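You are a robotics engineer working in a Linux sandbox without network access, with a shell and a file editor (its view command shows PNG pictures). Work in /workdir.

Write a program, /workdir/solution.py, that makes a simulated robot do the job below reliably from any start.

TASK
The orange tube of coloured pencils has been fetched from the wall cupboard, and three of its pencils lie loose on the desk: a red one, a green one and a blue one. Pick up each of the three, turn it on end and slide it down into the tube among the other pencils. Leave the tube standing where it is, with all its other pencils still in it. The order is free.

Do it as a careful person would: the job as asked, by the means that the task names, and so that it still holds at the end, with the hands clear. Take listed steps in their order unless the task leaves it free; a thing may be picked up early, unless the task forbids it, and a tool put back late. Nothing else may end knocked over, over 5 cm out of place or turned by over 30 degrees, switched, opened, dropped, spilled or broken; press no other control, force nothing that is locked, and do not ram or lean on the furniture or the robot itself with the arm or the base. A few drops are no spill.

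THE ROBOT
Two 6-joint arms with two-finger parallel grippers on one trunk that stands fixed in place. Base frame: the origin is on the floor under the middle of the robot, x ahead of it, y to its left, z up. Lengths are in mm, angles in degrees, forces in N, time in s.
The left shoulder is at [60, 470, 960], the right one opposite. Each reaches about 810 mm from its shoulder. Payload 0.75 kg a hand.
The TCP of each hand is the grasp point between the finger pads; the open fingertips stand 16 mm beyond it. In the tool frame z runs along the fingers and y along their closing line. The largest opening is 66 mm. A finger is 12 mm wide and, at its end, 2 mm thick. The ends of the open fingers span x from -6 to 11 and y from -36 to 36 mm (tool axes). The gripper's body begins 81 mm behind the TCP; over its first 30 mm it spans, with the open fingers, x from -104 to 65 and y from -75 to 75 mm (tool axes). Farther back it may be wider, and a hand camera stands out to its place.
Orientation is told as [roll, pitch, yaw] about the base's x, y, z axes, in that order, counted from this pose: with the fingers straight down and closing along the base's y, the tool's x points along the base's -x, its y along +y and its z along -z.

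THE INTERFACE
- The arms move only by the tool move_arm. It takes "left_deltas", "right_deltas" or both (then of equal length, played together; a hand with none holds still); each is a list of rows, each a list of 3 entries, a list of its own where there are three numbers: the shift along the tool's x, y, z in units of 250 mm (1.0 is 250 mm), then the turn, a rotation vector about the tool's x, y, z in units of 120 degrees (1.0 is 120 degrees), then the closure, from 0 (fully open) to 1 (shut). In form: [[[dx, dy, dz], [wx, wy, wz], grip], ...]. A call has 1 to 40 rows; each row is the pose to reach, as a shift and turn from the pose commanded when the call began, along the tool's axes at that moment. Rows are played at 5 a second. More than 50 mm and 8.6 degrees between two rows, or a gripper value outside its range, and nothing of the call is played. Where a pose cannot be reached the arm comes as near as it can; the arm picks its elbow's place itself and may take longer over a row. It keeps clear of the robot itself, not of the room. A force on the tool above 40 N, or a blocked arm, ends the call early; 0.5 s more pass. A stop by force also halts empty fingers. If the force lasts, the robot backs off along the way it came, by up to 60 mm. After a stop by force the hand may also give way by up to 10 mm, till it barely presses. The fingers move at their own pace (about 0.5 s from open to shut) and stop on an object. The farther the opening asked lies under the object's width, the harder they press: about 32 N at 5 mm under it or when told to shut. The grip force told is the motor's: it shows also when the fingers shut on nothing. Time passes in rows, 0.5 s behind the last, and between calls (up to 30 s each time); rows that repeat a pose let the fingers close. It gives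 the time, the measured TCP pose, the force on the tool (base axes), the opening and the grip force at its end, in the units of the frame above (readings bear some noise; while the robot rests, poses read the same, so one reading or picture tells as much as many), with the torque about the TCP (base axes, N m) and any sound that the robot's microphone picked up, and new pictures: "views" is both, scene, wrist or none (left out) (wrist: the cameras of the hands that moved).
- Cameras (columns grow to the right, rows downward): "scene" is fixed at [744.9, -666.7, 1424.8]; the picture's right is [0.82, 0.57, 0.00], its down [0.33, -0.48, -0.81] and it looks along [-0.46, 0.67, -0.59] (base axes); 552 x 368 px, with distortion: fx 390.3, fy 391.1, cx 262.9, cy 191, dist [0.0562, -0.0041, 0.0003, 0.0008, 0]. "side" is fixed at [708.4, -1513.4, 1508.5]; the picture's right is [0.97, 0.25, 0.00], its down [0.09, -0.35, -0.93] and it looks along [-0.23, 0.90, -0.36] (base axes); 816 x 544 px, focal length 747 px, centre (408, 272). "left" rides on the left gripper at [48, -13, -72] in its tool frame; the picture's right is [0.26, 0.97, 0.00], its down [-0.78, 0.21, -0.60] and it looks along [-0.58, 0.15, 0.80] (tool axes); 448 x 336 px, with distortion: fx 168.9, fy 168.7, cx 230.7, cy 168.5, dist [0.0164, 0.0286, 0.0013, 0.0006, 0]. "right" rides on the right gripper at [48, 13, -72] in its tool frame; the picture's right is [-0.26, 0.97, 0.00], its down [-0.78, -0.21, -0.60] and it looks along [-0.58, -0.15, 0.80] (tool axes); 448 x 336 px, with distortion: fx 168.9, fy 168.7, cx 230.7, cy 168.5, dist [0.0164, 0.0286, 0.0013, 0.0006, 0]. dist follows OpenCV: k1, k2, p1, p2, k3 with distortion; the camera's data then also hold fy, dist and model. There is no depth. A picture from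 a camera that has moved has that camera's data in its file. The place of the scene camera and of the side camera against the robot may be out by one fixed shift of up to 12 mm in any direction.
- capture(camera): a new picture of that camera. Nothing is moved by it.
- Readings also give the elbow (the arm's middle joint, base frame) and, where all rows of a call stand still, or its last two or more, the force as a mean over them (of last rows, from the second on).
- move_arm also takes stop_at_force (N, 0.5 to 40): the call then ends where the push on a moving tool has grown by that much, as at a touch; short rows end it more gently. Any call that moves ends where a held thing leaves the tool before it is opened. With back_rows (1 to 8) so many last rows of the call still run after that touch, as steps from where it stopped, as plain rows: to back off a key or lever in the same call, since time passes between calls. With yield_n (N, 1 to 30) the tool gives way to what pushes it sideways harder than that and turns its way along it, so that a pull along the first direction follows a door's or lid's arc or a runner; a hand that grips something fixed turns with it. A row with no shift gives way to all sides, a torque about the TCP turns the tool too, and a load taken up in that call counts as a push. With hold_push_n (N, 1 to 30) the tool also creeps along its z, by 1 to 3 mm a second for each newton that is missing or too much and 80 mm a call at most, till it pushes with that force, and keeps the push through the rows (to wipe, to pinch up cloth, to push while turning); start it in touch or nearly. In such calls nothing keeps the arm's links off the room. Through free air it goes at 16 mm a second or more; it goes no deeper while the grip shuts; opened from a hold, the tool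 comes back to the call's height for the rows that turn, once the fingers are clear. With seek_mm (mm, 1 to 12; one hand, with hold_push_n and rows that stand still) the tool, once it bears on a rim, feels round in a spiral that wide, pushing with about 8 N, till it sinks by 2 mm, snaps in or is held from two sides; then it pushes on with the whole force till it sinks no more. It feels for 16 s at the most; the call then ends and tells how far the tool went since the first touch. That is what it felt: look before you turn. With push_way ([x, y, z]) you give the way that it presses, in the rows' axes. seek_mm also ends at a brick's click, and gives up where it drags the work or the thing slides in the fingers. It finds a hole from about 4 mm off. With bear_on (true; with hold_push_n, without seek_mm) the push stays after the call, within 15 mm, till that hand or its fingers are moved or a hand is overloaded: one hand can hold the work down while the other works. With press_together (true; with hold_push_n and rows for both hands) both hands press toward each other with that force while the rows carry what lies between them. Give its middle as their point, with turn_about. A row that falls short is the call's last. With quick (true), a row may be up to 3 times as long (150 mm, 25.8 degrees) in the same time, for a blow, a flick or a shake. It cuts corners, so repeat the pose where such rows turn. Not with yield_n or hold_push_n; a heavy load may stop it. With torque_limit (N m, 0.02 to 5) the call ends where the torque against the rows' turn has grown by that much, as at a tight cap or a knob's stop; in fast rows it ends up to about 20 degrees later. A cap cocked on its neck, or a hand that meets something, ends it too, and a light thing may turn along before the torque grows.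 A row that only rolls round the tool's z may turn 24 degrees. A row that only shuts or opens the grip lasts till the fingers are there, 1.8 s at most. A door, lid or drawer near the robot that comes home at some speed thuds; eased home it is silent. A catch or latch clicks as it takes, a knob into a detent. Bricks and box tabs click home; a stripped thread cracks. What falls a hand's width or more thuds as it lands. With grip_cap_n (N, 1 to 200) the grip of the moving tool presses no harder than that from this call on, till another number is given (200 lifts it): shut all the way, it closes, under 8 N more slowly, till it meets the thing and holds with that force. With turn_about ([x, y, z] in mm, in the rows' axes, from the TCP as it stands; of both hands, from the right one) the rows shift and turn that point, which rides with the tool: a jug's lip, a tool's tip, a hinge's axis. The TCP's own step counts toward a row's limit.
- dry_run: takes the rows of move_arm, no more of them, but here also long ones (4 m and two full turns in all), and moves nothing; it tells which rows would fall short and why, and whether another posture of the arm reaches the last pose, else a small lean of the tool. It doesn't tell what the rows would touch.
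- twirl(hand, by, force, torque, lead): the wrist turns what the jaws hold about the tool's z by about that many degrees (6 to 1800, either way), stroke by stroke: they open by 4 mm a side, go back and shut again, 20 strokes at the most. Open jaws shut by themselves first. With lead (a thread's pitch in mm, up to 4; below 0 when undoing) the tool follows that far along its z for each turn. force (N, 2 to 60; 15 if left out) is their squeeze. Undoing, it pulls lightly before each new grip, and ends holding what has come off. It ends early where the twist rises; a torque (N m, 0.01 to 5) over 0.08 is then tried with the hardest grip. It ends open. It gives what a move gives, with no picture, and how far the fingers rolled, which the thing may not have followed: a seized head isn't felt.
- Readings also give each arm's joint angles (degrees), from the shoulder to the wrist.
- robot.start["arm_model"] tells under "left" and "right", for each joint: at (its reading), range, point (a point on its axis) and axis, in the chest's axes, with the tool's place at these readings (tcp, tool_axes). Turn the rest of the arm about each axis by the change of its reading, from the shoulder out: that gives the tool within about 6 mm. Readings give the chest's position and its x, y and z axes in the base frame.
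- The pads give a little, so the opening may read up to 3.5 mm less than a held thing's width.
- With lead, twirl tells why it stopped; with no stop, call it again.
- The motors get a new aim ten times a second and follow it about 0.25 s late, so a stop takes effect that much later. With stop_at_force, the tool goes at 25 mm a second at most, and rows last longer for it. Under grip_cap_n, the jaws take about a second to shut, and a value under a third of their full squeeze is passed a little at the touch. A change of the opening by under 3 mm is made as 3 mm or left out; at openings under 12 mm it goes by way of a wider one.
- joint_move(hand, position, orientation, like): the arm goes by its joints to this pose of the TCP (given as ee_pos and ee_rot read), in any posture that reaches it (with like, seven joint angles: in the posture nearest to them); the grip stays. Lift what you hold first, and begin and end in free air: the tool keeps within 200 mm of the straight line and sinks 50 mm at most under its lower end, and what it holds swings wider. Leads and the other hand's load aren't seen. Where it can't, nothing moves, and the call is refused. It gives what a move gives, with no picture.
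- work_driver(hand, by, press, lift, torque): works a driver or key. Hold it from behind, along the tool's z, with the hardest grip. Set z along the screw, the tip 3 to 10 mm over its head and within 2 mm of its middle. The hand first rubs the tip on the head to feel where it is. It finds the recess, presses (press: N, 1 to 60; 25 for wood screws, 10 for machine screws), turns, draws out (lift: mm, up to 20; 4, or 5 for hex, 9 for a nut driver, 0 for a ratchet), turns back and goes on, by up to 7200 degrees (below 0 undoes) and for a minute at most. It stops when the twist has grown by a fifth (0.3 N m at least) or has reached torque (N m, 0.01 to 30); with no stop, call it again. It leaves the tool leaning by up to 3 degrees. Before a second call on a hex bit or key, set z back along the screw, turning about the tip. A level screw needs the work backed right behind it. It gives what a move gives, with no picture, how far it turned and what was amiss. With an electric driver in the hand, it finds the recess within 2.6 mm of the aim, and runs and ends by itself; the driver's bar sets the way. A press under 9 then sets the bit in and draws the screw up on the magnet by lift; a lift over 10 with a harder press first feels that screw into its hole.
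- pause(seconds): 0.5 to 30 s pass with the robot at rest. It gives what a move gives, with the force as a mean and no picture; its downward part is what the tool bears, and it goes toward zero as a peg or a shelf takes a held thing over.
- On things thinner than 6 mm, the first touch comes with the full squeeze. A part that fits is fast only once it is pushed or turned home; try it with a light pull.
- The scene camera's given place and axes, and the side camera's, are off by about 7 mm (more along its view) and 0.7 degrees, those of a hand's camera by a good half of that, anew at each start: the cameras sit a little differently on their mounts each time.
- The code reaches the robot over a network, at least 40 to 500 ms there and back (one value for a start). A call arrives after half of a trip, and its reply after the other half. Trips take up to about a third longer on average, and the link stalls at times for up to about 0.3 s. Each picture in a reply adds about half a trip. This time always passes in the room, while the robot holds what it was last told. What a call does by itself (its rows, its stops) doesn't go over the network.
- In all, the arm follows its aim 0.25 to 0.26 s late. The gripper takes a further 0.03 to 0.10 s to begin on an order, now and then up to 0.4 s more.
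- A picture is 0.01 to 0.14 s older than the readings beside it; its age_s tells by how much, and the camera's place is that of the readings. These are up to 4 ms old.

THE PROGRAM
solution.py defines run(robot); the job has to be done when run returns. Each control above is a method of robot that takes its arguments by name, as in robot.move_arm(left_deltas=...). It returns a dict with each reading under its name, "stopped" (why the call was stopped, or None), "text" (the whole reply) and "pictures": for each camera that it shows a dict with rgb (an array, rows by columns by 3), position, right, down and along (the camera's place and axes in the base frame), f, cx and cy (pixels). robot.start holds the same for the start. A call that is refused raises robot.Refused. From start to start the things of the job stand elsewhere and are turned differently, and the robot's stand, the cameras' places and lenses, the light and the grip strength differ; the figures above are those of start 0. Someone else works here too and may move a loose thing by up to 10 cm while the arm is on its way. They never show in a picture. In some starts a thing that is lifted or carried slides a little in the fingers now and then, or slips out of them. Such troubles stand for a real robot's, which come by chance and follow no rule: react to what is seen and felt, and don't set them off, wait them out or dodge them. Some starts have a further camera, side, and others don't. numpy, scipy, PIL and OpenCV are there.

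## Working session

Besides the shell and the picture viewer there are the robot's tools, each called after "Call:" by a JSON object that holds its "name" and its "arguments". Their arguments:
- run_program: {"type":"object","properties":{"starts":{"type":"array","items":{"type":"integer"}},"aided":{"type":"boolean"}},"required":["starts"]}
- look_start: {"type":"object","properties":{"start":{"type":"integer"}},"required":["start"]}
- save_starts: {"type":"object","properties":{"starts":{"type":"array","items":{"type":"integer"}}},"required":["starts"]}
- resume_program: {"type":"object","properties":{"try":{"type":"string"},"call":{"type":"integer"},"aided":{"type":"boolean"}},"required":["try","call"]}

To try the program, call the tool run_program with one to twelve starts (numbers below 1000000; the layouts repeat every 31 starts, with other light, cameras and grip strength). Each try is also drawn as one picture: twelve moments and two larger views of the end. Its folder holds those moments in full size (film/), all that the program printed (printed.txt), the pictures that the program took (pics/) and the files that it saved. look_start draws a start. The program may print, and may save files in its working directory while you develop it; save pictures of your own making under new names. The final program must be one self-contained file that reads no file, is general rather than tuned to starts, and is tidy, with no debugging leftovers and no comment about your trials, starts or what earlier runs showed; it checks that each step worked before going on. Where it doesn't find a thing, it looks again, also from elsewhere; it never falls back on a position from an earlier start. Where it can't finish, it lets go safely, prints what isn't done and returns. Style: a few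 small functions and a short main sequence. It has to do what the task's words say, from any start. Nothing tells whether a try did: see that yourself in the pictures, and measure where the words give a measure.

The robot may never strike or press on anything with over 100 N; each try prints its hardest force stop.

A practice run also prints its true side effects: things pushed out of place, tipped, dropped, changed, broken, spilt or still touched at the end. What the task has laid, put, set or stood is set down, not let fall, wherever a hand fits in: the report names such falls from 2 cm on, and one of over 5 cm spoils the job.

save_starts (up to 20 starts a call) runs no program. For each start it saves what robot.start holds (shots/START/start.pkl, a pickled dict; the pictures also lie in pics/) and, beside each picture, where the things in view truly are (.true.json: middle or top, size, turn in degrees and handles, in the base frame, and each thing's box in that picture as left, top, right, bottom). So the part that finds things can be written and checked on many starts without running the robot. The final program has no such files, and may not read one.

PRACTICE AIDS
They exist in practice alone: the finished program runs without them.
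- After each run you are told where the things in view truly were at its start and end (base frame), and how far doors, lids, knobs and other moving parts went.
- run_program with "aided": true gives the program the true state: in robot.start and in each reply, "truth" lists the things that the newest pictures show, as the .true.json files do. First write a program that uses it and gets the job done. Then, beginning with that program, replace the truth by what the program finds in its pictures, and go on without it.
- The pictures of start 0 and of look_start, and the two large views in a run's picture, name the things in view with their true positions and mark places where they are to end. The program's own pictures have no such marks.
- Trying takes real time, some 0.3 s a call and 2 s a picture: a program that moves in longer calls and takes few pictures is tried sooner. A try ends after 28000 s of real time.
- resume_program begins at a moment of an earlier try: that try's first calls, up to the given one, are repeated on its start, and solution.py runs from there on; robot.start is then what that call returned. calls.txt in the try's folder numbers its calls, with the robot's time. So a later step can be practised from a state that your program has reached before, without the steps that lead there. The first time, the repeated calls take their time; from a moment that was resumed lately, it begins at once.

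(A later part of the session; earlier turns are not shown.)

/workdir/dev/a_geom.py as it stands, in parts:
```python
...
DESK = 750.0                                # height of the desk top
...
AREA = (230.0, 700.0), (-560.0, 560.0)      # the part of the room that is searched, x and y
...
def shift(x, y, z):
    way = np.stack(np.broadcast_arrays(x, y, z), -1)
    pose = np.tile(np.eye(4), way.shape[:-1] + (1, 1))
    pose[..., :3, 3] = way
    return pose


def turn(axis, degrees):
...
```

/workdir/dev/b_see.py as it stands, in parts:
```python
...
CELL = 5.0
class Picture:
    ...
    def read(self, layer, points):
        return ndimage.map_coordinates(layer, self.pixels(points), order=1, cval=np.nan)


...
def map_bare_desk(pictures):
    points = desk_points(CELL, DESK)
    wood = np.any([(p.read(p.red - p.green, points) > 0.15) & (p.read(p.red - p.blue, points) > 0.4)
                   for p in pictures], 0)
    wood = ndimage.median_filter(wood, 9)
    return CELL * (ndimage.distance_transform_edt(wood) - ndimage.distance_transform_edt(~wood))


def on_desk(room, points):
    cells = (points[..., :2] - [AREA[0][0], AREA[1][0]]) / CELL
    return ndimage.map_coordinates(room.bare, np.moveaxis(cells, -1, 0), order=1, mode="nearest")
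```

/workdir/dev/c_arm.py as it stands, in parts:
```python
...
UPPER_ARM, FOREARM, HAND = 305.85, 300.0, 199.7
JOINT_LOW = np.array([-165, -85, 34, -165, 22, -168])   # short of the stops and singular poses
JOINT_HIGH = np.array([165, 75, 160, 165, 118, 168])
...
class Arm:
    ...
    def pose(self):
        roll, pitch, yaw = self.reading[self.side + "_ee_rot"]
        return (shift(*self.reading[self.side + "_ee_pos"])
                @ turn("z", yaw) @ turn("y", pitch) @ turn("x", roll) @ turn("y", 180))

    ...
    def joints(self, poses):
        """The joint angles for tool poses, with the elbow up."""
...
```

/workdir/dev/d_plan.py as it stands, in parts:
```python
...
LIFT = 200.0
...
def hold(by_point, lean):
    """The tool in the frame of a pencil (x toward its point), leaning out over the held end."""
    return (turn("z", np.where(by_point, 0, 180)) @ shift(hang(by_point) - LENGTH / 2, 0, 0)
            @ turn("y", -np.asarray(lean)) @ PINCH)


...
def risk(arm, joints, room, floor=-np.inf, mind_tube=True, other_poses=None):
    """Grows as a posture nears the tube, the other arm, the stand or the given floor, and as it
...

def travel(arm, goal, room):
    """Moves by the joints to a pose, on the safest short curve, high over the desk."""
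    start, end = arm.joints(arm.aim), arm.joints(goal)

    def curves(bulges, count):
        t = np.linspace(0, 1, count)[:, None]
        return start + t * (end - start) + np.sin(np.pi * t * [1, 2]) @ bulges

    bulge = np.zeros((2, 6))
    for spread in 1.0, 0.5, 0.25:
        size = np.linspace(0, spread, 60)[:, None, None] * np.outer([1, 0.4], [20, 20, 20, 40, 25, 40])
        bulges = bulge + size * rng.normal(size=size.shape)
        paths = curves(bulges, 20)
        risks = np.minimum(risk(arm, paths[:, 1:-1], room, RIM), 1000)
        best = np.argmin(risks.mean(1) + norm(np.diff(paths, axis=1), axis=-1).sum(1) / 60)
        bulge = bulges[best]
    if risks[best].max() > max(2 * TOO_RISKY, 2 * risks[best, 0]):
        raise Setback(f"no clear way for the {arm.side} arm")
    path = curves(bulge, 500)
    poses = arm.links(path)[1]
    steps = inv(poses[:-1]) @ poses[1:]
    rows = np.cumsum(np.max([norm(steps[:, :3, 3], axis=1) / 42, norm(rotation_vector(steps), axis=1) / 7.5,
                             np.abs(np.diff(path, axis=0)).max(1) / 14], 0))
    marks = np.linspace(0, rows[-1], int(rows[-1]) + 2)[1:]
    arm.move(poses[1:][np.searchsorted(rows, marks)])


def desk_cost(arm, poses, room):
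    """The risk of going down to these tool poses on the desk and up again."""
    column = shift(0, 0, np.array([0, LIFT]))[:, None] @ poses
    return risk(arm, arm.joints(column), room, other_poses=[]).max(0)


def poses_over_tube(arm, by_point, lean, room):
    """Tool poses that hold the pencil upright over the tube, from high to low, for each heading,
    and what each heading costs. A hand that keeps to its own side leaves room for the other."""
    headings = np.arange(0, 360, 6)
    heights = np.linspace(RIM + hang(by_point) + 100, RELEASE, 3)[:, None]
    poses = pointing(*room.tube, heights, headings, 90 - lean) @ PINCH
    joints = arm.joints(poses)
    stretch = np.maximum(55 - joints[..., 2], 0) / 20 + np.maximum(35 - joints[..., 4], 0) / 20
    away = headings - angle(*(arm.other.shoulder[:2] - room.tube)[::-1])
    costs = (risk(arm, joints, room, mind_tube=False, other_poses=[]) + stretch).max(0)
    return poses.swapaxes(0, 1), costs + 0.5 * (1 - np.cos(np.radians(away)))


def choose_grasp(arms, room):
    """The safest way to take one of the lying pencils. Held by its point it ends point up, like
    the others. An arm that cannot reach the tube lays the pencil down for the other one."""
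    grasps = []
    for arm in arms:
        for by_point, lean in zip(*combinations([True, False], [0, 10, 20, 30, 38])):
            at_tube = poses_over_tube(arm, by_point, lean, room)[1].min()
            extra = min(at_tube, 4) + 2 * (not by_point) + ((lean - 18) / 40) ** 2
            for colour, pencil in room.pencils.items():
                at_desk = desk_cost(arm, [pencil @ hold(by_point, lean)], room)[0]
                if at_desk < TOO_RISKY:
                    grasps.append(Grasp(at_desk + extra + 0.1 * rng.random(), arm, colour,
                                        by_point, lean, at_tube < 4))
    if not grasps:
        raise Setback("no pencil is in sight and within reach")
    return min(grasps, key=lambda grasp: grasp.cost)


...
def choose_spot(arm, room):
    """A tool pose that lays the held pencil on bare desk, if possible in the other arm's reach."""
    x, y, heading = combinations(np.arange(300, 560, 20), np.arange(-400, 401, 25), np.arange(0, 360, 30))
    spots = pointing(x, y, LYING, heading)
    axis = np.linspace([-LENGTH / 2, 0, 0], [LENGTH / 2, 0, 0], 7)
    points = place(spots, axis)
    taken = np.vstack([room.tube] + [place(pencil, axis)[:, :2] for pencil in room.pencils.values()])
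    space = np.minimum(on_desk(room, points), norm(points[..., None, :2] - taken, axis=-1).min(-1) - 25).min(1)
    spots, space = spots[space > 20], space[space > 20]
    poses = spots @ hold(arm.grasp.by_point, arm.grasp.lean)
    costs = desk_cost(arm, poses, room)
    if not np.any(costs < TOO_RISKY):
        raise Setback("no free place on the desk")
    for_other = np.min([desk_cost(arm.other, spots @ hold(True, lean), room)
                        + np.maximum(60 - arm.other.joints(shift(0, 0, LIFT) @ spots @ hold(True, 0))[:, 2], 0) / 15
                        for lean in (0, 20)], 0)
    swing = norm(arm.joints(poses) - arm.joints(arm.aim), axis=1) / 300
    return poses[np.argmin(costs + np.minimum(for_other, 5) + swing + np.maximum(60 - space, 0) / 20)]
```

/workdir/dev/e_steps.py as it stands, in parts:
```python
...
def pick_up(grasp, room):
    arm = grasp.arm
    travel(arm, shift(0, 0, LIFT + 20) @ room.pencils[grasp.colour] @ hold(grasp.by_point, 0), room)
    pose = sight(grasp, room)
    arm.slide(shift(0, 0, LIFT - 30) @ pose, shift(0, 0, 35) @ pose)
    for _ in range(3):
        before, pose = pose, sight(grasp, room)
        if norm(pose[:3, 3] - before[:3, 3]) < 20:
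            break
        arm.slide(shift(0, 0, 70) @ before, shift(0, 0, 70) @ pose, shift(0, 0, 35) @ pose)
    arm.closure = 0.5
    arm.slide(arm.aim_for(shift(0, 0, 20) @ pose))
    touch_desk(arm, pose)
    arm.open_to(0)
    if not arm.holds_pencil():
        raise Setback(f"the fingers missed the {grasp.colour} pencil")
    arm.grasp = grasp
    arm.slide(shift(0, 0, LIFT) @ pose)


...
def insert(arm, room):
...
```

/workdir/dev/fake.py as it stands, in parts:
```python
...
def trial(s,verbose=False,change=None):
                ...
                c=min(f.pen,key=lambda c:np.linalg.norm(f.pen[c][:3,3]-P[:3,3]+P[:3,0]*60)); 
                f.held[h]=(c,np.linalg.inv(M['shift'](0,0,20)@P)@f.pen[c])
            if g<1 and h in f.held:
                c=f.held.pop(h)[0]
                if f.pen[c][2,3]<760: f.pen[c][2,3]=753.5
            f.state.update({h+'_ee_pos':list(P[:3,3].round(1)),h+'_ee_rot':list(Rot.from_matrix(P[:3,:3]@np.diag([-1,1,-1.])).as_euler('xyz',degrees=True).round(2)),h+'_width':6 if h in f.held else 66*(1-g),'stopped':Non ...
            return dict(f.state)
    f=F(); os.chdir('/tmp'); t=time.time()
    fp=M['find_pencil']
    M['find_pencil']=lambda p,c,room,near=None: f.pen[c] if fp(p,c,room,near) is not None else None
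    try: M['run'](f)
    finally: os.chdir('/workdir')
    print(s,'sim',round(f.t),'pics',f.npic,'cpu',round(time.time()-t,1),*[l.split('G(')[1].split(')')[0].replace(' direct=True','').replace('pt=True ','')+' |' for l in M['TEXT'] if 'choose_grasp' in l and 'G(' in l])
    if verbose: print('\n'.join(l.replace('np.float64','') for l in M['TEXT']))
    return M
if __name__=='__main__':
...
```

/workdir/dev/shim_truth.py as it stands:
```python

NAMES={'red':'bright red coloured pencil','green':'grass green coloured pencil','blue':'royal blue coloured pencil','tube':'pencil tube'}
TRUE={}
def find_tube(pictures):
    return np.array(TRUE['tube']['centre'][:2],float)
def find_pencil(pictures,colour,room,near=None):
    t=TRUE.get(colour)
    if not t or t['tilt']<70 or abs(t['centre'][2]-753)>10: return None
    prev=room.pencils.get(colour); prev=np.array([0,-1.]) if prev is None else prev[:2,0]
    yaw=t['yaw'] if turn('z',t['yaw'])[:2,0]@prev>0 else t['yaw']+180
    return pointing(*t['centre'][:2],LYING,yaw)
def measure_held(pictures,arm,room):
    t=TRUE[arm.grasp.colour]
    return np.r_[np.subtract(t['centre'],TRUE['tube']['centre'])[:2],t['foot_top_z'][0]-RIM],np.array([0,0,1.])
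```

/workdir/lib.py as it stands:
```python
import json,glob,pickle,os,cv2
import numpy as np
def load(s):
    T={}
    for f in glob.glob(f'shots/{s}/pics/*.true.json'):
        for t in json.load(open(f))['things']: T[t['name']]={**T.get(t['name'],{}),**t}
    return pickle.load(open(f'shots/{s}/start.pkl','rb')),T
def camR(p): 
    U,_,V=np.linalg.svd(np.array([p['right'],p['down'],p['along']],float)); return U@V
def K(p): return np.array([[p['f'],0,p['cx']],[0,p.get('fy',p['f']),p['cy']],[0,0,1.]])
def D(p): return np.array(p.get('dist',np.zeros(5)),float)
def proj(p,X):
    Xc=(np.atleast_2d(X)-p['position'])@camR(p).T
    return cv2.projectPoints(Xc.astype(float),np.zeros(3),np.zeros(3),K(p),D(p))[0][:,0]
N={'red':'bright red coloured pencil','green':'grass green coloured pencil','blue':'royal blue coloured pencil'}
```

```bash
cd /workdir && python - <<'E'
import re
def sub(f,a,b):
    s=open(f).read(); assert a in s,a; open(f,'w').write(s.replace(a,b))
sub('dev/c_arm.py','[-165, -85, 34, -165, 22, -168]','[-165, -85, 28, -165, 20, -168]')
sub('dev/d_plan.py','''    column = shift(0, 0, np.array([0, LIFT]))[:, None] @ poses
    return risk(arm, arm.joints(column), room, other_poses=[]).max(0)
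''','''    joints = arm.joints(shift(0, 0, np.array([0, LIFT]))[:, None] @ poses)
    return (risk(arm, joints, room, other_poses=[]) + strain(joints)).max(0)
''')
sub('dev/d_plan.py','''def travel(''','''def strain(joints):
    """Grows as the elbow or the wrist straightens, which leaves little room for corrections."""
    return (np.maximum(55 - joints[..., 2], 0) + np.maximum(32 - joints[..., 4], 0)) ** 2 / 500


def travel(''')
sub('dev/d_plan.py','''    stretch = np.maximum(55 - joints[..., 2], 0) / 20 + np.maximum(35 - joints[..., 4], 0) / 20
''','')
sub('dev/d_plan.py','+ stretch)','+ strain(joints))')
sub('dev/d_plan.py','''            extra = min(at_tube, 4) + 2 * (not by_point) + ((lean - 18) / 40) ** 2
''','''            direct = at_tube < 5
            extra = (at_tube + 2 * (not by_point) if direct else 5 + by_point) + ((lean - 18) / 40) ** 2
''')
sub('dev/d_plan.py','lean, at_tube < 4))','lean, direct))')
sub('dev/d_plan.py','''    for_other = np.min([desk_cost(arm.other, spots @ hold(True, lean), room)
                        + np.maximum(60 - arm.other.joints(shift(0, 0, LIFT) @ spots @ hold(True, 0))[:, 2], 0) / 15
                        for lean in (0, 20)], 0)
''','''    for_other = np.min([2 * desk_cost(arm.other, spots @ hold(by_point, lean), room) + (not by_point)
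                        for by_point in (True, False) for lean in (0, 20)], 0)
''')
sub('dev/d_plan.py','np.minimum(for_other, 5)','np.minimum(for_other, 8)')
sub('dev/e_steps.py','''    travel(arm, shift(0, 0, LIFT + 20) @ room.pencils[grasp.colour] @ hold(grasp.by_point, 0), room)
''','''    pose = room.pencils[grasp.colour] @ hold(grasp.by_point, 0)
    outward = shift(*pose[:3, 3]) @ turn("z", arm.joints(pose)[0])
    travel(arm, outward @ turn("y", -8) @ shift(0, 0, LIFT + 30) @ inv(outward) @ pose, room)
''')
sub('dev/fake.py',"    fp=M['find_pencil']\n","""    fp=M['find_pencil']
    def bare(p):
        from scipy import ndimage
        P=M['desk_points'](5.,750)-np.subtract(T[N['red']]['centre'],[435,215,0]); w=(P[...,0]>335)&(P[...,0]<595)&(P[...,1]>-445)
        return 5*(ndimage.distance_transform_edt(w)-ndimage.distance_transform_edt(~w))
    M['map_bare_desk']=bare
""")
open('dev/sub.py','w').write('''def sub(f,a,b):
    f='/workdir/dev/'+f+'.py'; s=open(f).read(); assert s.count(a)==1,(s.count(a),a); open(f,'w').write(s.replace(a,b))
''')
E
python -W ignore dev/fake.py $(seq 0 30) | grep -v "not done: \[\]" | uniq | cut -c1-200
```

```text
0 sim 186 pics 36 cpu 1.6 0.7 right green lean=10 | 0.9 left red lean=10 | 1.5 right blue lean=10 |
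1 sim 149 pics 36 cpu 1.7 0.3 right green lean=10 | 1.2 right blue lean=10 | 2.4 left red pt=False lean=10 |
2 sim 151 pics 36 cpu 1.9 0.3 right green lean=20 | 1.2 right blue lean=10 | 2.4 left red pt=False lean=20 |
3 sim 219 pics 46 cpu 2.6 2.9 left red pt=False lean=30 | 6.1 right blue pt=False lean=10 direct=False | 1.1 left blue lean=20 | 6.2 right green lean=20 direct=False | 1.8 left green lean=0 |
4 sim 160 pics 36 cpu 1.7 2.3 right green lean=0 | 3.0 right blue lean=0 | 3.4 left red pt=False lean=38 |
5 sim 158 pics 36 cpu 1.7 2.2 right green lean=0 | 2.6 left red pt=False lean=20 | 2.9 right blue lean=0 |
6 sim 145 pics 36 cpu 1.6 0.4 right green lean=20 | 0.8 left red lean=0 | 1.2 right blue lean=10 |
7 sim 149 pics 36 cpu 1.4 0.5 right green lean=20 | 0.8 left red lean=10 | 1.3 right blue lean=10 |
8 sim 219 pics 46 cpu 2.1 4.1 left red pt=False lean=38 | 6.1 right blue pt=False lean=10 direct=False | 0.6 left blue lean=20 | 6.2 right green lean=20 direct=False | 1.7 left green lean=0 |
9 sim 169 pics 36 cpu 1.4 0.5 right green lean=20 | 0.8 left red lean=10 | 1.4 right blue lean=10 |
10 sim 147 pics 36 cpu 1.4 0.4 right green lean=10 | 1.2 right blue lean=10 | 2.5 left red pt=False lean=20 |
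11 sim 149 pics 36 cpu 1.4 0.3 right green lean=20 | 1.2 right blue lean=10 | 2.5 left red pt=False lean=20 |
12 sim 145 pics 36 cpu 1.4 0.2 right green lean=20 | 1.2 right blue lean=10 | 2.2 left red lean=0 |
13 sim 147 pics 36 cpu 1.5 0.4 right green lean=20 | 0.8 left red lean=0 | 1.3 right blue lean=10 |
14 sim 143 pics 36 cpu 1.5 0.3 right green lean=10 | 0.9 left red lean=0 | 1.1 right blue lean=10 |
15 sim 146 pics 36 cpu 1.5 0.3 right green lean=20 | 1.3 right blue lean=10 | 1.9 left red lean=0 |
16 sim 147 pics 36 cpu 1.5 0.7 right green lean=10 | 1.3 left red lean=0 | 1.5 right blue lean=10 |
17 sim 146 pics 36 cpu 1.5 0.4 right green lean=20 | 1.0 left red lean=0 | 1.3 right blue lean=20 |
18 sim 149 pics 36 cpu 1.4 0.5 right green lean=10 | 1.3 right blue lean=10 | 2.5 left red pt=False lean=20 |
19 sim 156 pics 36 cpu 1.0 2.0 right green lean=0 | 2.6 left red pt=False lean=20 | 2.9 right blue lean=0 |
20 sim 146 pics 36 cpu 1.0 0.4 right green lean=10 | 1.3 right blue lean=10 | 2.4 left red pt=False lean=20 |
21 sim 147 pics 36 cpu 1.5 0.2 right green lean=20 | 0.9 left red lean=0 | 1.1 right blue lean=10 |
22 sim 147 pics 36 cpu 1.5 0.3 right green lean=20 | 1.1 left red lean=0 | 1.2 right blue lean=10 |
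23 sim 146 pics 36 cpu 1.3 0.2 right green lean=20 | 1.0 left red lean=0 | 1.1 right blue lean=10 |
24 sim 144 pics 36 cpu 1.2 0.3 right green lean=20 | 0.6 left red lean=10 | 1.2 right blue lean=10 |
25 sim 155 pics 36 cpu 1.1 0.7 right green lean=10 | 0.8 left red lean=10 | 1.4 right blue lean=10 |
26 sim 145 pics 36 cpu 1.3 0.4 right green lean=20 | 1.3 right blue lean=10 | 2.5 left red pt=False lean=20 |
27 sim 146 pics 36 cpu 1.3 0.3 right green lean=20 | 0.8 left red lean=0 | 1.1 right blue lean=10 |
28 sim 223 pics 46 cpu 2.1 2.8 left red pt=False lean=30 | 6.1 right blue pt=False lean=10 direct=False | 1.6 left blue lean=0 | 6.2 right green lean=10 direct=False | 3.3 left green pt=False lean=0 |
29 sim 147 pics 36 cpu 1.4 0.4 right green lean=10 | 1.0 left red lean=0 | 1.2 right blue lean=10 |
30 sim 201 pics 46 cpu 2.1 4.1 left red pt=False lean=38 | 6.1 right blue pt=False lean=10 direct=False | 0.5 left blue lean=20 | 6.2 right green lean=20 direct=False | 2.5 left green pt=False lean=20
```

```bash
cd /workdir && python - <<'E'
import sys; sys.path.insert(0,'dev')
from sub import sub
sub('b_see','''def map_bare_desk(pictures):
''','''def map_desk(pictures):
    """Maps of how far each place lies inside the bare desk, and inside the space that is clear for
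    a hand, which takes in the gap between the robot and the desk."""
''')
sub('b_see','''    return CELL * (ndimage.distance_transform_edt(wood) - ndimage.distance_transform_edt(~wood))
''','''    clear = np.logical_or.accumulate(wood[::-1])[::-1]
    return [CELL * (ndimage.distance_transform_edt(inside) - ndimage.distance_transform_edt(~inside))
            for inside in (wood, clear)]
''')
sub('b_see','def on_desk(room, points):','def read_map(desk_map, points):')
sub('b_see','(room.bare, np','(desk_map, np')
sub('d_plan','''    if room.bare is not None:
        doubt += (np.clip((radii + 40 - on_desk(room, middles)) / 80, 0, 1)
                  * np.clip((DESK + 200 - z + radii) / 70, 0, 2.5))''','''    if room.clear is not None:
        doubt += (np.clip((radii + 70 - read_map(room.clear, middles)) / 70, 0, 1.4) ** 2
                  * np.clip((DESK + 200 - z + radii) / 70, 0, 2.2))''')
sub('d_plan','on_desk(room, points)','read_map(room.bare, points)')
sub('d_plan','(lean - 18)','(lean - 12)')
sub('a_geom','''    bare = None     # a map over AREA of how far each place lies inside the bare desk
''','''    bare = clear = None     # see map_desk
''')
sub('e_steps','room.tube, room.bare = tube, map_bare_desk(pictures)','room.tube = tube\n        room.bare, room.clear = map_desk(pictures)')
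sub('fake',"return 5*(ndimage.distance_transform_edt(w)-ndimage.distance_transform_edt(~w))","return [5*(ndimage.distance_transform_edt(w)-ndimage.distance_transform_edt(~w)) for w in (w,np.logical_or.accumulate(w[::-1])[::-1])]")
sub('fake',"map_bare_desk","map_desk")
E
python -W ignore dev/fake.py $(seq 0 30) | grep -v "not done: \[\]" | uniq | cut -d' ' -f1,3,8- | sed 's/ lean=/ /g;s/pt=False/BLUNT/g;s/direct=False/RELAY/g;s/right/R/g;s/left/L/g'
cat > mk.sh <<'E'
#!/bin/bash
# mk.sh [truth|log|final]
cd /workdir/dev; f="a_geom.py b_see.py c_arm.py d_plan.py e_steps.py"
case $1 in truth) f="$f shim_truth.py shim_log.py";; log) f="$f shim_log.py";; esac
cat $f > ../solution.py; python -m py_compile ../solution.py; wc -l ../solution.py
E
chmod +x mk.sh; ./mk.sh truth
```

```text
0 186 0.6 L red 10 | 1.0 R green 10 | 1.2 R blue 0 |
1 149 0.6 R green 10 | 0.9 R blue 0 | 2.1 L red BLUNT 10 |
2 150 0.6 R green 0 | 0.8 R blue 0 | 2.0 L red BLUNT 20 |
3 219 2.6 L red BLUNT 30 | 5.1 R blue BLUNT 10 RELAY | 0.4 L blue 20 | 6.5 R green 10 RELAY | 2.4 L green BLUNT 20 |
4 160 2.5 R green 0 | 2.6 R blue 0 | 3.1 L red BLUNT 38 |
5 159 2.3 L red BLUNT 10 | 2.4 R green 0 | 2.5 R blue 0 |
6 148 0.4 L red 0 | 0.7 R green 10 | 0.9 R blue 0 |
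7 150 0.5 L red 10 | 0.8 R green 10 | 1.0 R blue 0 |
8 220 3.8 L red BLUNT 38 | 5.1 R blue BLUNT 10 RELAY | 0.3 L blue 20 | 6.5 R green 10 RELAY | 2.3 L green BLUNT 20 |
9 170 0.5 L red 10 | 0.9 R green 10 | 1.1 R blue 0 |
10 147 0.6 R green 10 | 0.8 R blue 0 | 2.0 L red BLUNT 10 |
11 150 0.6 R green 0 | 0.9 R blue 0 | 2.1 L red BLUNT 20 |
12 145 0.5 R green 10 | 0.9 R blue 0 | 1.7 L red 0 |
13 147 0.5 L red 0 | 0.7 R green 10 | 0.9 R blue 0 |
14 145 0.4 L red 0 | 0.6 R green 10 | 0.9 R blue 0 |
15 147 0.7 R green 10 | 1.0 R blue 0 | 1.5 L red 0 |
16 155 0.6 R green 10 | 0.7 L red 0 | 0.8 R blue 0 |
17 149 0.6 L red 0 | 0.8 R green 10 | 1.1 R blue 0 |
18 149 0.7 R green 10 | 1.0 R blue 0 | 2.2 L red BLUNT 20 |
19 157 2.2 R green 0 | 2.3 L red BLUNT 20 | 2.4 R blue 0 |
20 147 0.6 R green 10 | 0.8 R blue 0 | 2.0 L red BLUNT 10 |
21 144 0.5 L red 0 | 0.6 R green 10 | 0.8 R blue 0 |
22 146 0.4 L red 0 | 0.5 R green 10 | 0.8 R blue 0 |
23 145 0.5 L red 0 | 0.6 R green 10 | 0.8 R blue 0 |
24 148 0.2 L red 10 | 0.6 R green 10 | 0.8 R blue 0 |
25 156 0.4 L red 10 | 0.9 R green 10 | 1.1 R blue 0 |
26 146 0.6 R green 0 | 0.8 R blue 0 | 2.1 L red BLUNT 10 |
27 145 0.3 L red 0 | 0.6 R green 10 | 0.8 R blue 0 |
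28 222 2.5 L red BLUNT 30 | 5.1 R blue BLUNT 10 RELAY | 0.3 L blue 0 | 6.5 R green 10 RELAY | 2.4 L green BLUNT 20 |
29 149 0.6 L red 0 | 0.8 R green 10 | 1.0 R blue 0 |
30 203 3.8 L red BLUNT 38 | 5.1 R blue BLUNT 10 RELAY | 0.3 L blue 10 | 6.5 R green 10 RELAY | 2.3 L green BLUNT 20 |
617 ../solution.py
```

Call:
{"name": "run_program", "arguments": {"starts": [2,8,5,23], "aided": true}}

```text
start 2: the program ran to its end; ended at 185 s after 109 calls; force stops 0; side effects: none; picture: runs/009_start2/film.png
truly, at the start (base frame, mm): bright red coloured pencil middle [385.0, 215.0, 753.0], turned 90.0 degrees; pencil tube middle [332.0, 71.0, 833.0], turned -151.0 degrees; grass green coloured pencil middle [435.0, -154.0, 753.0], turned 90.0 degrees; royal blue coloured pencil middle [355.0, -285.0, 753.0], turned 90.0 degrees; bright orange coloured pencil middle [311.0, 73.0, 840.0], turned 176.0 degrees; beige coloured pencil middle [318.0, 87.0, 841.0], turned 131.0 degrees; lemon yellow coloured pencil middle [312.0, 64.0, 839.0], turned -162.0 degrees; dark green coloured pencil middle [321.0, 74.0, 840.0], turned 165.0 degrees; mint coloured pencil middle [326.0, 81.0, 841.0], turned 120.0 degrees; lilac coloured pencil middle [329.0, 60.0, 841.0], turned -105.0 degrees; teal coloured pencil middle [322.0, 52.0, 840.0], turned -117.0 degrees; navy blue coloured pencil middle [322.0, 65.0, 839.0], turned -150.0 degrees; lime green coloured pencil middle [325.0, 91.0, 840.0], turned 108.0 degrees; sky blue coloured pencil middle [334.0, 92.0, 841.0], turned 86.0 degrees; ochre coloured pencil middle [343.0, 68.0, 841.0], turned -15.0 degrees; dark purple coloured pencil middle [339.0, 51.0, 840.0], turned -72.0 degrees
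truly, at the end (base frame, mm): bright red coloured pencil middle [331.0, 69.0, 841.0], turned -104.0 degrees; pencil tube middle [332.0, 71.0, 833.0], turned -150.0 degrees; grass green coloured pencil middle [327.0, 63.0, 840.0], turned 139.0 degrees; royal blue coloured pencil middle [329.0, 79.0, 842.0], turned 110.0 degrees; lid middle [320.0, 685.0, 1161.0], turned 0.0 degrees; dark red coloured pencil middle [342.0, 90.0, 839.0], turned 63.0 degrees; fan rotor middle [324.0, -522.0, 838.0], turned to -0.0 degrees (shut 0.0, open 360.0); mint coloured pencil middle [322.0, 81.0, 841.0], turned 120.0 degrees; lamp head middle [660.0, 446.0, 1206.0], turned to 0.0 degrees (shut 0.0, open 60.0); light brown coloured pencil middle [334.0, 85.0, 839.0], turned 74.0 degrees; glue bottle middle [320.0, 685.0, 1108.0], turned 0.0 degrees; dark green coloured pencil middle [319.0, 74.0, 840.0], turned 165.0 degrees; bright orange coloured pencil middle [311.0, 73.0, 840.0], turned 176.0 degrees; navy blue coloured pencil middle [319.0, 66.0, 839.0], turned -151.0 degrees; ochre coloured pencil middle [346.0, 66.0, 841.0], turned -17.0 degrees; peach coloured pencil middle [338.0, 61.0, 840.0], turned -60.0 degrees
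truly, parts that move: lamp head turns from 0 (shut) to 60 (open) degrees: 0 at the start, 0 to 0 on the way, 0 at the end; fan rotor turns from 0 (shut) to 360 (open) degrees: -0 at the start, -0 to -0 on the way, -0 at the end; fan button slides from 0 (shut) to 2 (open) mm: -0 at the start, -0 to -0 on the way, -0 at the end; left mouse button slides from 0 (shut) to 1 (open) mm: -0 at the start, -0 to -0 on the way, -0 at the end; phone stand plate turns from 0 (shut) to 50 (open) degrees: -0 at the start, -0 to -0 on the way, -0 at the end; enter key slides from 0 (shut) to 3 (open) mm: -0 at the start, -0 to -0 on the way, -0 at the end; desk drawer slides from 0 (shut) to 320 (open) mm: 0 at the start, 0 to 0 on the way, 0 at the end; laptop power button slides from 0 (shut) to 2 (open) mm: -0 at the start, -0 to -0 on the way, -0 at the end
not done: []

start 8: the program ran to its end; ended at 132 s after 117 calls; force stops 0; side effects: none; picture: runs/009_start8/film.png
truly, at the start (base frame, mm): bright red coloured pencil middle [435.0, 215.0, 753.0], turned 90.0 degrees; pencil tube middle [514.0, 223.0, 833.0], turned -66.0 degrees; grass green coloured pencil middle [485.0, -154.0, 753.0], turned 90.0 degrees; royal blue coloured pencil middle [405.0, -285.0, 753.0], turned 90.0 degrees; beige coloured pencil middle [497.0, 211.0, 841.0], turned -144.0 degrees; lime green coloured pencil middle [493.0, 218.0, 840.0], turned -167.0 degrees; sky blue coloured pencil middle [493.0, 226.0, 841.0], turned 171.0 degrees; mint coloured pencil middle [503.0, 218.0, 841.0], turned -155.0 degrees; bright orange coloured pencil middle [511.0, 202.0, 840.0], turned -99.0 degrees; dark green coloured pencil middle [510.0, 212.0, 840.0], turned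 -110.0 degrees; light brown coloured pencil middle [503.0, 227.0, 839.0], turned 160.0 degrees; white coloured pencil middle [502.0, 240.0, 840.0], turned 126.0 degrees; lemon yellow coloured pencil middle [519.0, 202.0, 839.0], turned -77.0 degrees; magenta coloured pencil middle [509.0, 234.0, 840.0], turned 115.0 degrees; navy blue coloured pencil middle [519.0, 212.0, 839.0], turned -65.0 degrees; grey coloured pencil middle [509.0, 244.0, 841.0], turned 103.0 degrees
truly, at the end (base frame, mm): bright red coloured pencil middle [441.0, 220.0, 753.0], turned 128.0 degrees; pencil tube middle [514.0, 223.0, 833.0], turned -66.0 degrees; grass green coloured pencil middle [485.0, -154.0, 753.0], turned 90.0 degrees; royal blue coloured pencil middle [405.0, -285.0, 753.0], turned 90.0 degrees; sky blue coloured pencil middle [493.0, 226.0, 841.0], turned 171.0 degrees; white coloured pencil middle [502.0, 240.0, 840.0], turned 126.0 degrees; lime green coloured pencil middle [493.0, 218.0, 840.0], turned -167.0 degrees; grey coloured pencil middle [509.0, 244.0, 841.0], turned 103.0 degrees; light brown coloured pencil middle [503.0, 227.0, 839.0], turned 160.0 degrees; magenta coloured pencil middle [509.0, 234.0, 840.0], turned 115.0 degrees; beige coloured pencil middle [497.0, 211.0, 841.0], turned -144.0 degrees; mint coloured pencil middle [503.0, 218.0, 841.0], turned -155.0 degrees; black coloured pencil middle [517.0, 244.0, 840.0], turned 81.0 degrees; ochre coloured pencil middle [518.0, 234.0, 841.0], turned 70.0 degrees; dark green coloured pencil middle [510.0, 212.0, 840.0], turned -110.0 degrees; dark brown coloured pencil middle [525.0, 241.0, 841.0], turned 58.0 degrees
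truly, parts that move: fan rotor turns from 0 (shut) to 360 (open) degrees: -0 at the start, -0 to -0 on the way, -0 at the end
the left arm was stopped on its way
the fingers missed the red pencil
the fingers missed the red pencil
the fingers missed the red pencil
the fingers missed the red pencil
the fingers missed the red pencil
the fingers missed the red pencil
the fingers missed the red pencil
the fingers missed the red pencil
not done: ['red', 'green', 'blue']

start 5: the program ran to its end; ended at 864 s after 454 calls; force stops 1, the hardest at 47 N; side effects: pencil is still touched; picture: runs/009_start5/film.png
truly, at the start (base frame, mm): bright red coloured pencil middle [435.0, 265.0, 753.0], turned 90.0 degrees; pencil tube middle [505.0, 119.0, 833.0], turned -58.0 degrees; grass green coloured pencil middle [485.0, -104.0, 753.0], turned 90.0 degrees; royal blue coloured pencil middle [405.0, -235.0, 753.0], turned 90.0 degrees; sky blue coloured pencil middle [484.0, 119.0, 841.0], turned 179.0 degrees; lime green coloured pencil middle [485.0, 111.0, 840.0], turned -159.0 degrees; beige coloured pencil middle [490.0, 104.0, 841.0], turned -136.0 degrees; mint coloured pencil middle [495.0, 113.0, 841.0], turned -147.0 degrees; grey coloured pencil middle [497.0, 139.0, 841.0], turned 111.0 degrees; magenta coloured pencil middle [499.0, 129.0, 840.0], turned 123.0 degrees; dark green coloured pencil middle [502.0, 107.0, 840.0], turned -102.0 degrees; bright orange coloured pencil middle [504.0, 98.0, 840.0], turned -91.0 degrees; ochre coloured pencil middle [508.0, 130.0, 841.0], turned 78.0 degrees; lemon yellow coloured pencil middle [513.0, 99.0, 839.0], turned -69.0 degrees; lilac coloured pencil middle [517.0, 116.0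, 841.0], turned -12.0 degrees; peach coloured pencil middle [515.0, 125.0, 840.0], turned 33.0 degrees
truly, at the end (base frame, mm): bright red coloured pencil middle [435.0, 265.0, 753.0], turned 90.0 degrees; pencil tube middle [505.0, 119.0, 833.0], turned -58.0 degrees; grass green coloured pencil middle [499.0, 120.0, 1038.0], turned 102.0 degrees; royal blue coloured pencil middle [514.0, 132.0, 841.0], turned 99.0 degrees; grey coloured pencil middle [497.0, 139.0, 841.0], turned 111.0 degrees; white coloured pencil middle [490.0, 134.0, 840.0], turned 134.0 degrees; black coloured pencil middle [506.0, 140.0, 840.0], turned 89.0 degrees; dark red coloured pencil middle [486.0, 127.0, 839.0], turned 156.0 degrees; dark brown coloured pencil middle [514.0, 139.0, 841.0], turned 66.0 degrees; ochre coloured pencil middle [506.0, 131.0, 841.0], turned 79.0 degrees; magenta coloured pencil middle [499.0, 129.0, 840.0], turned 123.0 degrees; sky blue coloured pencil middle [484.0, 119.0, 841.0], turned 179.0 degrees; light brown coloured pencil middle [494.0, 121.0, 839.0], turned 168.0 degrees; lime green coloured pencil middle [485.0, 111.0, 840.0], turned -159.0 degrees; mint coloured pencil middle [495.0, 113.0, 841.0], turned -147.0 degrees; peach coloured pencil middle [516.0, 124.0, 840.0], turned 32.0 degrees
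truly, parts that move: fan rotor turns from 0 (shut) to 360 (open) degrees: -0 at the start, -0 to -0 on the way, -0 at the end; fan button slides from 0 (shut) to 2 (open) mm: -0 at the start, -0 to -0 on the way, -0 at the end; left mouse button slides from 0 (shut) to 1 (open) mm: -0 at the start, -0 to -0 on the way, -0 at the end; phone stand plate turns from 0 (shut) to 50 (open) degrees: -0 at the start, -0 to -0 on the way, -0 at the end
the blue pencil does not go in
the blue pencil does not go in
the blue pencil does not go in
the blue pencil does not go in
the left arm was stopped on its way
the fingers missed the green pencil
the green pencil does not go in
the green pencil does not go in
not done: ['red', 'green']

start 23: the program ran to its end; ended at 168 s after 99 calls; force stops 0; side effects: none; picture: runs/009_start23/film.png
truly, at the start (base frame, mm): bright red coloured pencil middle [435.0, 165.0, 753.0], turned 90.0 degrees; pencil tube middle [376.0, -70.0, 833.0], turned -140.0 degrees; grass green coloured pencil middle [485.0, -204.0, 753.0], turned 90.0 degrees; royal blue coloured pencil middle [405.0, -335.0, 753.0], turned 90.0 degrees; beige coloured pencil middle [359.0, -57.0, 841.0], turned 142.0 degrees; lime green coloured pencil middle [366.0, -51.0, 840.0], turned 119.0 degrees; sky blue coloured pencil middle [374.0, -49.0, 841.0], turned 97.0 degrees; mint coloured pencil middle [368.0, -61.0, 841.0], turned 130.0 degrees; bright orange coloured pencil middle [355.0, -72.0, 840.0], turned -173.0 degrees; dark red coloured pencil middle [382.0, -50.0, 839.0], turned 74.0 degrees; dark green coloured pencil middle [364.0, -69.0, 840.0], turned 175.0 degrees; light brown coloured pencil middle [377.0,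 -58.0, 839.0], turned 85.0 degrees; white coloured pencil middle [389.0, -53.0, 840.0], turned 52.0 degrees; magenta coloured pencil middle [385.0, -62.0, 840.0], turned 40.0 degrees; lemon yellow coloured pencil middle [357.0, -80.0, 839.0], turned -151.0 degrees; grey coloured pencil middle [395.0, -60.0, 841.0], turned 29.0 degrees
truly, at the end (base frame, mm): bright red coloured pencil middle [369.0, -70.0, 841.0], turned -126.0 degrees; pencil tube middle [376.0, -70.0, 833.0], turned -140.0 degrees; grass green coloured pencil middle [378.0, -75.0, 841.0], turned 119.0 degrees; royal blue coloured pencil middle [376.0, -69.0, 841.0], turned 119.0 degrees; lid middle [370.0, 635.0, 1161.0], turned 0.0 degrees; glue bottle middle [370.0, 635.0, 1108.0], turned 0.0 degrees; snack pouch middle [458.0, 637.0, 1128.0], turned 0.0 degrees; teal coloured pencil middle [370.0, -90.0, 840.0], turned -106.0 degrees; navy blue coloured pencil middle [367.0, -78.0, 839.0], turned -140.0 degrees; peach coloured pencil middle [384.0, -80.0, 840.0], turned -50.0 degrees; dark brown coloured pencil middle [396.0, -76.0, 841.0], turned -16.0 degrees; ochre coloured pencil middle [388.0, -71.0, 841.0], turned -5.0 degrees; mint coloured pencil middle [368.0, -61.0, 841.0], turned 132.0 degrees; beige coloured pencil middle [359.0, -57.0, 841.0], turned 143.0 degrees; light brown coloured pencil middle [377.0, -58.0, 839.0], turned 85.0 degrees; grey coloured pencil middle [395.0, -60.0, 841.0], turned 29.0 degrees
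truly, parts that move: fan rotor turns from 0 (shut) to 360 (open) degrees: -0 at the start, -0 to -0 on the way, -0 at the end; fan button slides from 0 (shut) to 2 (open) mm: -0 at the start, -0 to -0 on the way, -0 at the end; left mouse button slides from 0 (shut) to 1 (open) mm: -0 at the start, -0 to -0 on the way, -0 at the end
not done: []
```

```bash
cd /workdir; f(){ grep -v -e capture -e find_tube -e survey $1 | sed 's/stopped in row/STOP/;s/the force on the tool changed by as much as was asked.*err/err/;s/ cpu [0-9.]*//;s/, /,/g;s/  */ /g' | cut -c1-230; }; f runs/009_start8/trace.txt | sed -n '6,16p;21,30p'; echo; f runs/009_start5/trace.txt | sed -n '6,34p'; grep -n -B3 -A2 "stopped" runs/009_start5/trace.txt | grep -B3 -A2 -v -e "as was asked" -e '^[0-9]*-' -e '^--' | cut -c1-260
```

```text
 choose_grasp G(3.8 left red pt=False lean=38 direct=True)
6 t 7.5 l 12 rows [406.2,297.0,1000.0] [7.2,-4.8,-89.8] F [3.6,0.3,6.4] w 66.0 err [-0.2 0.2 6.7] 1.3deg q [-26 12 90 -1 70 64]
 find_pencil red <[435. 215. 753.5] hd -90> TRUE [435.0,215.0,753.0] 90.0 90 [750.0,757.0]
8 t 10.4 l 11 rows [437.0,286.1,804.4] [0.4,-38.8,-90.4] F [6.1,0.8,5.5] w 66.0 err [ 2. -3.8 6.4] 0.9deg q [ -9 40 102 -57 48 125]
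 find_pencil red <[435. 215. 753.5] hd -90> TRUE [435.0,215.0,753.0] 90.0 90 [750.0,757.0]
10 t 11.9 l 1 rows [434.8,288.3,781.6] [-0.1,-38.1,-90.1] F [4.6,-1.3,5.7] w 33.1 err [ 1.8 -5.5 5. ] 1.0deg q [ -9 43 102 -58 46 128]
11 t 13.5 l 9 rows 6 [433.8,289.1,768.6] [-1.0,-38.2,-88.8] F [-0.5,-1.2,0.3] w 32.9 STOP 5 (left hand): err [ 0.8 -4.7 30.7] 1.2deg q [ -9 45 102 -60 45 129]
12 t 14.7 l 2 rows [432.9,289.3,768.6] [-1.2,-38.2,-88.9] F [2.5,-1.6,0.2] w 6.2 err [-0.9 0.2 0. ] 0.3deg q [ -9 45 102 -60 45 129]
13 t 16.7 l 7 rows [427.6,290.6,871.2] [-2.2,-37.7,-89.0] F [-0.3,0.7,0.5] w 0.0 STOP 5 (left hand): the held thing left the tool; the commanded pose is now the err [ -7.4 0.7 -91.8] 1.8deg q [ -9 30 101 -48 55 111]
 pick_up SETBACK the left arm was stopped on its way
14 t 18.1 l 4 rows [426.2,290.4,953.4] [-4.0,-37.6,-88.0] F [-3.5,-0.9,-9.2] w 66.0 err [ -1.4 -0.2 -11.6] 1.4deg q [ -9 21 95 -42 67 99]
 find_pencil blue <[ 405. -285. 753.5] hd -90> TRUE [405.0,-285.0,753.0] 90.0 90 [750.0,757.0]
 choose_grasp G(2.9 left red pt=False lean=38 direct=True)
20 t 24.4 l 7 rows [372.9,288.3,999.6] [3.1,-8.0,-51.6] F [3.3,-1.0,8.0] w 66.0 err [ 1.2 -0.9 6.3] 0.8deg q [-30 7 95 0 69 21]
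 find_pencil red <[441. 220. 753.5] hd -52> TRUE [441.0,220.0,753.0] 128.0 90 [750.0,757.0]
22 t 27.1 l 10 rows [399.3,278.6,804.1] [1.3,-38.5,-53.2] F [3.2,-3.3,3.9] w 66.0 err [ 4.4 -0.4 6.1] 1.2deg q [ -20 28 125 -112 20 140]
 find_pencil red <[441. 220. 753.5] hd -52> TRUE [441.0,220.0,753.0] 128.0 90 [750.0,757.0]
24 t 28.6 l 1 rows [396.1,279.7,781.6] [0.0,-38.0,-51.4] F [4.5,-2.5,4.4] w 33.1 err [5.7 0.3 4.7] 1.2deg q [ -20 33 126 -121 22 149]
25 t 30.1 l 9 rows 6 [393.2,279.5,771.2] [-0.7,-38.0,-51.2] F [1.0,1.1,-4.0] w 33.4 STOP 5 (left hand): err [ 2.8 0.1 32.9] 0.7deg q [ -20 35 126 -124 24 153]
26 t 31.3 l 2 rows [392.4,280.0,770.9] [-1.2,-37.8,-50.8] F [2.9,-0.9,-4.5] w 0.0 err [-0.8 0.5 -0.3] 0.5deg q [ -20 35 126 -123 24 151]
 pick_up SETBACK the fingers missed the red pencil

 choose_grasp G(1.9 right blue pt=True lean=0 direct=True)
6 t 9.0 r 12 rows [376.5,-308.8,999.8] [-7.5,-4.8,89.8] F [0.3,0.4,5.5] w 66.0 err [0. 0.2 6.5] 1.3deg q [ 26 6 97 1 68 -63]
 find_pencil blue <[ 405. -235. 753.5] hd -90> TRUE [405.0,-235.0,753.0] 90.0 90 [750.0,757.0]
8 t 11.9 r 8 rows [408.4,-290.6,807.4] [-0.5,-0.8,89.9] F [2.4,0.8,6.4] w 66.0 err [3.4 3.9 6.9] 0.9deg q [ 27 34 99 1 46 -63]
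 find_pencil blue <[ 405. -235. 753.5] hd -90> TRUE [405.0,-235.0,753.0] 90.0 90 [750.0,757.0]
10 t 13.4 r 1 rows [404.4,-293.0,784.6] [0.1,-0.4,89.9] F [2.3,2.0,4.9] w 33.1 err [2.9 5.5 5.9] 1.3deg q [ 27 37 100 1 43 -63]
11 t 15.6 r 9 rows 6 [404.3,-293.1,766.4] [-0.2,-0.4,89.8] F [0.9,0.6,2.0] w 32.4 STOP 7 (right hand): err [ 2.8 5.4 26.8] 1.4deg q [ 27 39 101 0 39 -63]
12 t 17.0 r 2 rows [404.1,-292.7,766.6] [-0.1,-0.5,89.8] F [-4.8,-0.3,0.5] w 6.2 err [-0.2 0.4 0.2] 0.1deg q [ 27 39 101 1 40 -63]
13 t 19.2 r 7 rows [403.6,-296.4,953.9] [1.5,0.4,89.9] F [1.2,0.2,-8.7] w 5.5 err [ -1.4 -1.9 -11.6] 1.6deg q [ 27 20 88 0 73 -63]
 pick_up None
 choose_viewpoints (<[ 437.1 221.3 1019.3] hd -139> <[ 499.9 242.3 1017.9] hd -5>)
14 t 26.1 r 30 rows [497.6,108.1,1161.4] [50.6,88.9,-56.9] F [-15.6,-15.3,-0.7] w 5.5 err [-3.7 0.5 -1.6] 1.2deg q [46 52 35 82 27 97]
15 t 27.4 r 2 rows [499.5,107.0,1124.4] [107.4,89.1,-0.4] F [0.3,3.3,4.9] w 5.5 err [-1.8 -0.6 6.4] 0.9deg q [46 52 42 99 27 79]
16 t 30.0 l 9 rows [436.7,221.8,1024.9] [-58.9,5.6,41.0] F [2.4,1.1,6.3] w 66.0 err [-0.4 0.5 5.6] 0.7deg q [-22 5 112 -75 26 -7]
18 t 35.7 l 22 rows [497.3,245.0,1014.5] [70.5,2.9,175.7] F [-17.8,1.9,-1.0] w 66.0 err [-2.6 2.7 -3.4] 0.6deg q [ -5 36 80 -73 81 -153]
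 measure_held blue ([ 7. 1. 57.] [0. 0. 1.]) TRUE [512.0,120.0,1060.0] 102.0 3 [973.0,1148.0]
20 t 37.7 r 3 rows [497.2,106.0,1090.7] [51.6,89.4,-56.6] F [5.3,6.2,3.5] w 5.5 err [ 2.9 -0.6 -2.3] 0.6deg q [ 46 53 48 109 28 68]
22 t 43.7 l 23 rows [440.2,222.3,1011.8] [-57.3,6.9,41.9] F [15.1,-4.6,0.2] w 66.0 err [ 3.1 1. -7.5] 2.0deg q [-22 7 112 -74 26 -8]
 measure_held blue ([ 3. 0. 26.] [0. 0. 1.]) TRUE [508.0,119.0,1030.0] 102.0 3 [942.0,1118.0]
 line_up 26.0
24 t 47.0 r 32 rows 5 [494.8,105.2,1069.4] [149.7,89.0,41.7] F [-4.8,-5.5,-1.2] w 5.5 STOP 10 (right hand): err [ 0.5 -1.4 119.4] 1.0deg q [ 46 54 51 119 30 58]
26 t 49.5 r 5 rows [497.4,106.7,1084.2] [10.6,89.1,-98.0] F [12.5,13.3,-0.5] w 5.5 err [ 3.1 0.1 -8.8] 1.1deg q [ 46 53 48 110 27 67]
28 t 55.4 l 22 rows [500.7,242.9,1009.6] [70.5,2.0,175.7] F [-17.9,0.0,-1.5] w 66.0 err [ 0.8 0.6 -8.3] 1.4deg q [ -5 37 79 -73 81 -154]
 measure_held blue ([ 3. 1. 22.] [0. 0. 1.]) TRUE [508.0,120.0,1026.0] 102.0 3 [938.0,1113.0]
30 t 57.5 r 4 rows [490.1,110.8,1096.2] [15.8,89.2,-92.9] F [11.5,12.5,-1.4] w 5.5 err [ 3.9 0.4 -6.8] 1.1deg q [ 47 52 48 109 26 69]
32 t 63.3 l 22 rows [442.6,223.0,1007.1] [-56.7,7.3,41.7] F [14.9,-5.4,-0.6] w 66.0 err [ 5.5 1.7 -12.2] 2.6deg q [-22 8 111 -74 27 -8]
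 measure_held blue ([-5. 5. 34.] [0. 0. 1.]) TRUE [500.0,124.0,1037.0] 102.0 3 [950.0,1125.0]
 line_up 34.0
34 t 65.0 r 34 rows 5 [488.3,110.3,1094.2] [30.7,89.6,-77.8] F [2.5,3.8,1.2] w 5.5 STOP 2 (right hand): err [ 2.1 -0.1 142.2] 0.6deg q [ 47 52 49 111 26 66]
415-300 t 579.4 l 12 rows  [431.4, 344.5, 911.6] [-7.6, -0.1, -87.7] F [4.8, -0.9, 6.8] w 66.0   err [ 26.5   1.  -81.7] 15.5deg q [-17  28  86  -3  73  71]
416-301 capture {'camera': 'left'}
417-    find_pencil red <[435.  265.  753.5] hd -90> cpu 0.00 TRUE [435.0, 265.0, 753.0] 90.0 90 [750.0, 757.0]
418:302 t 582.4 l 8 rows  [427.2, 341.0, 774.4] [-14.0, -7.7, -86.3] F [-5.1, 1.1, 6.3] w 64.6 stopped in row 8 (left hand): the force on the tool passed its limit at 47 N (the readings  err [ -7.8   6.4 -25.9] 14.1deg q [-14  44  91 -14  57  82]
419:    pick_up SETBACK the left arm was stopped on its way
420-303 t 584.7 l 7 rows  [425.5, 340.8, 953.5] [-15.2, -7.3, -86.2] F [-2.4, -0.1, -9.0] w 66.0   err [ -1.7  -0.2 -11.5] 1.3deg q [-14  27  79 -11  86  76]
421-304 t 587.7 l 11 rows  [301.1, 299.2, 1157.1] [-23.4, -17.4, -8.9] F [8.2, -2.7, 9.2] w 66.0   err [ 1.1 -0.8 -2.9] 0.8deg q [-23 -14  90 -19  82 -11]
```

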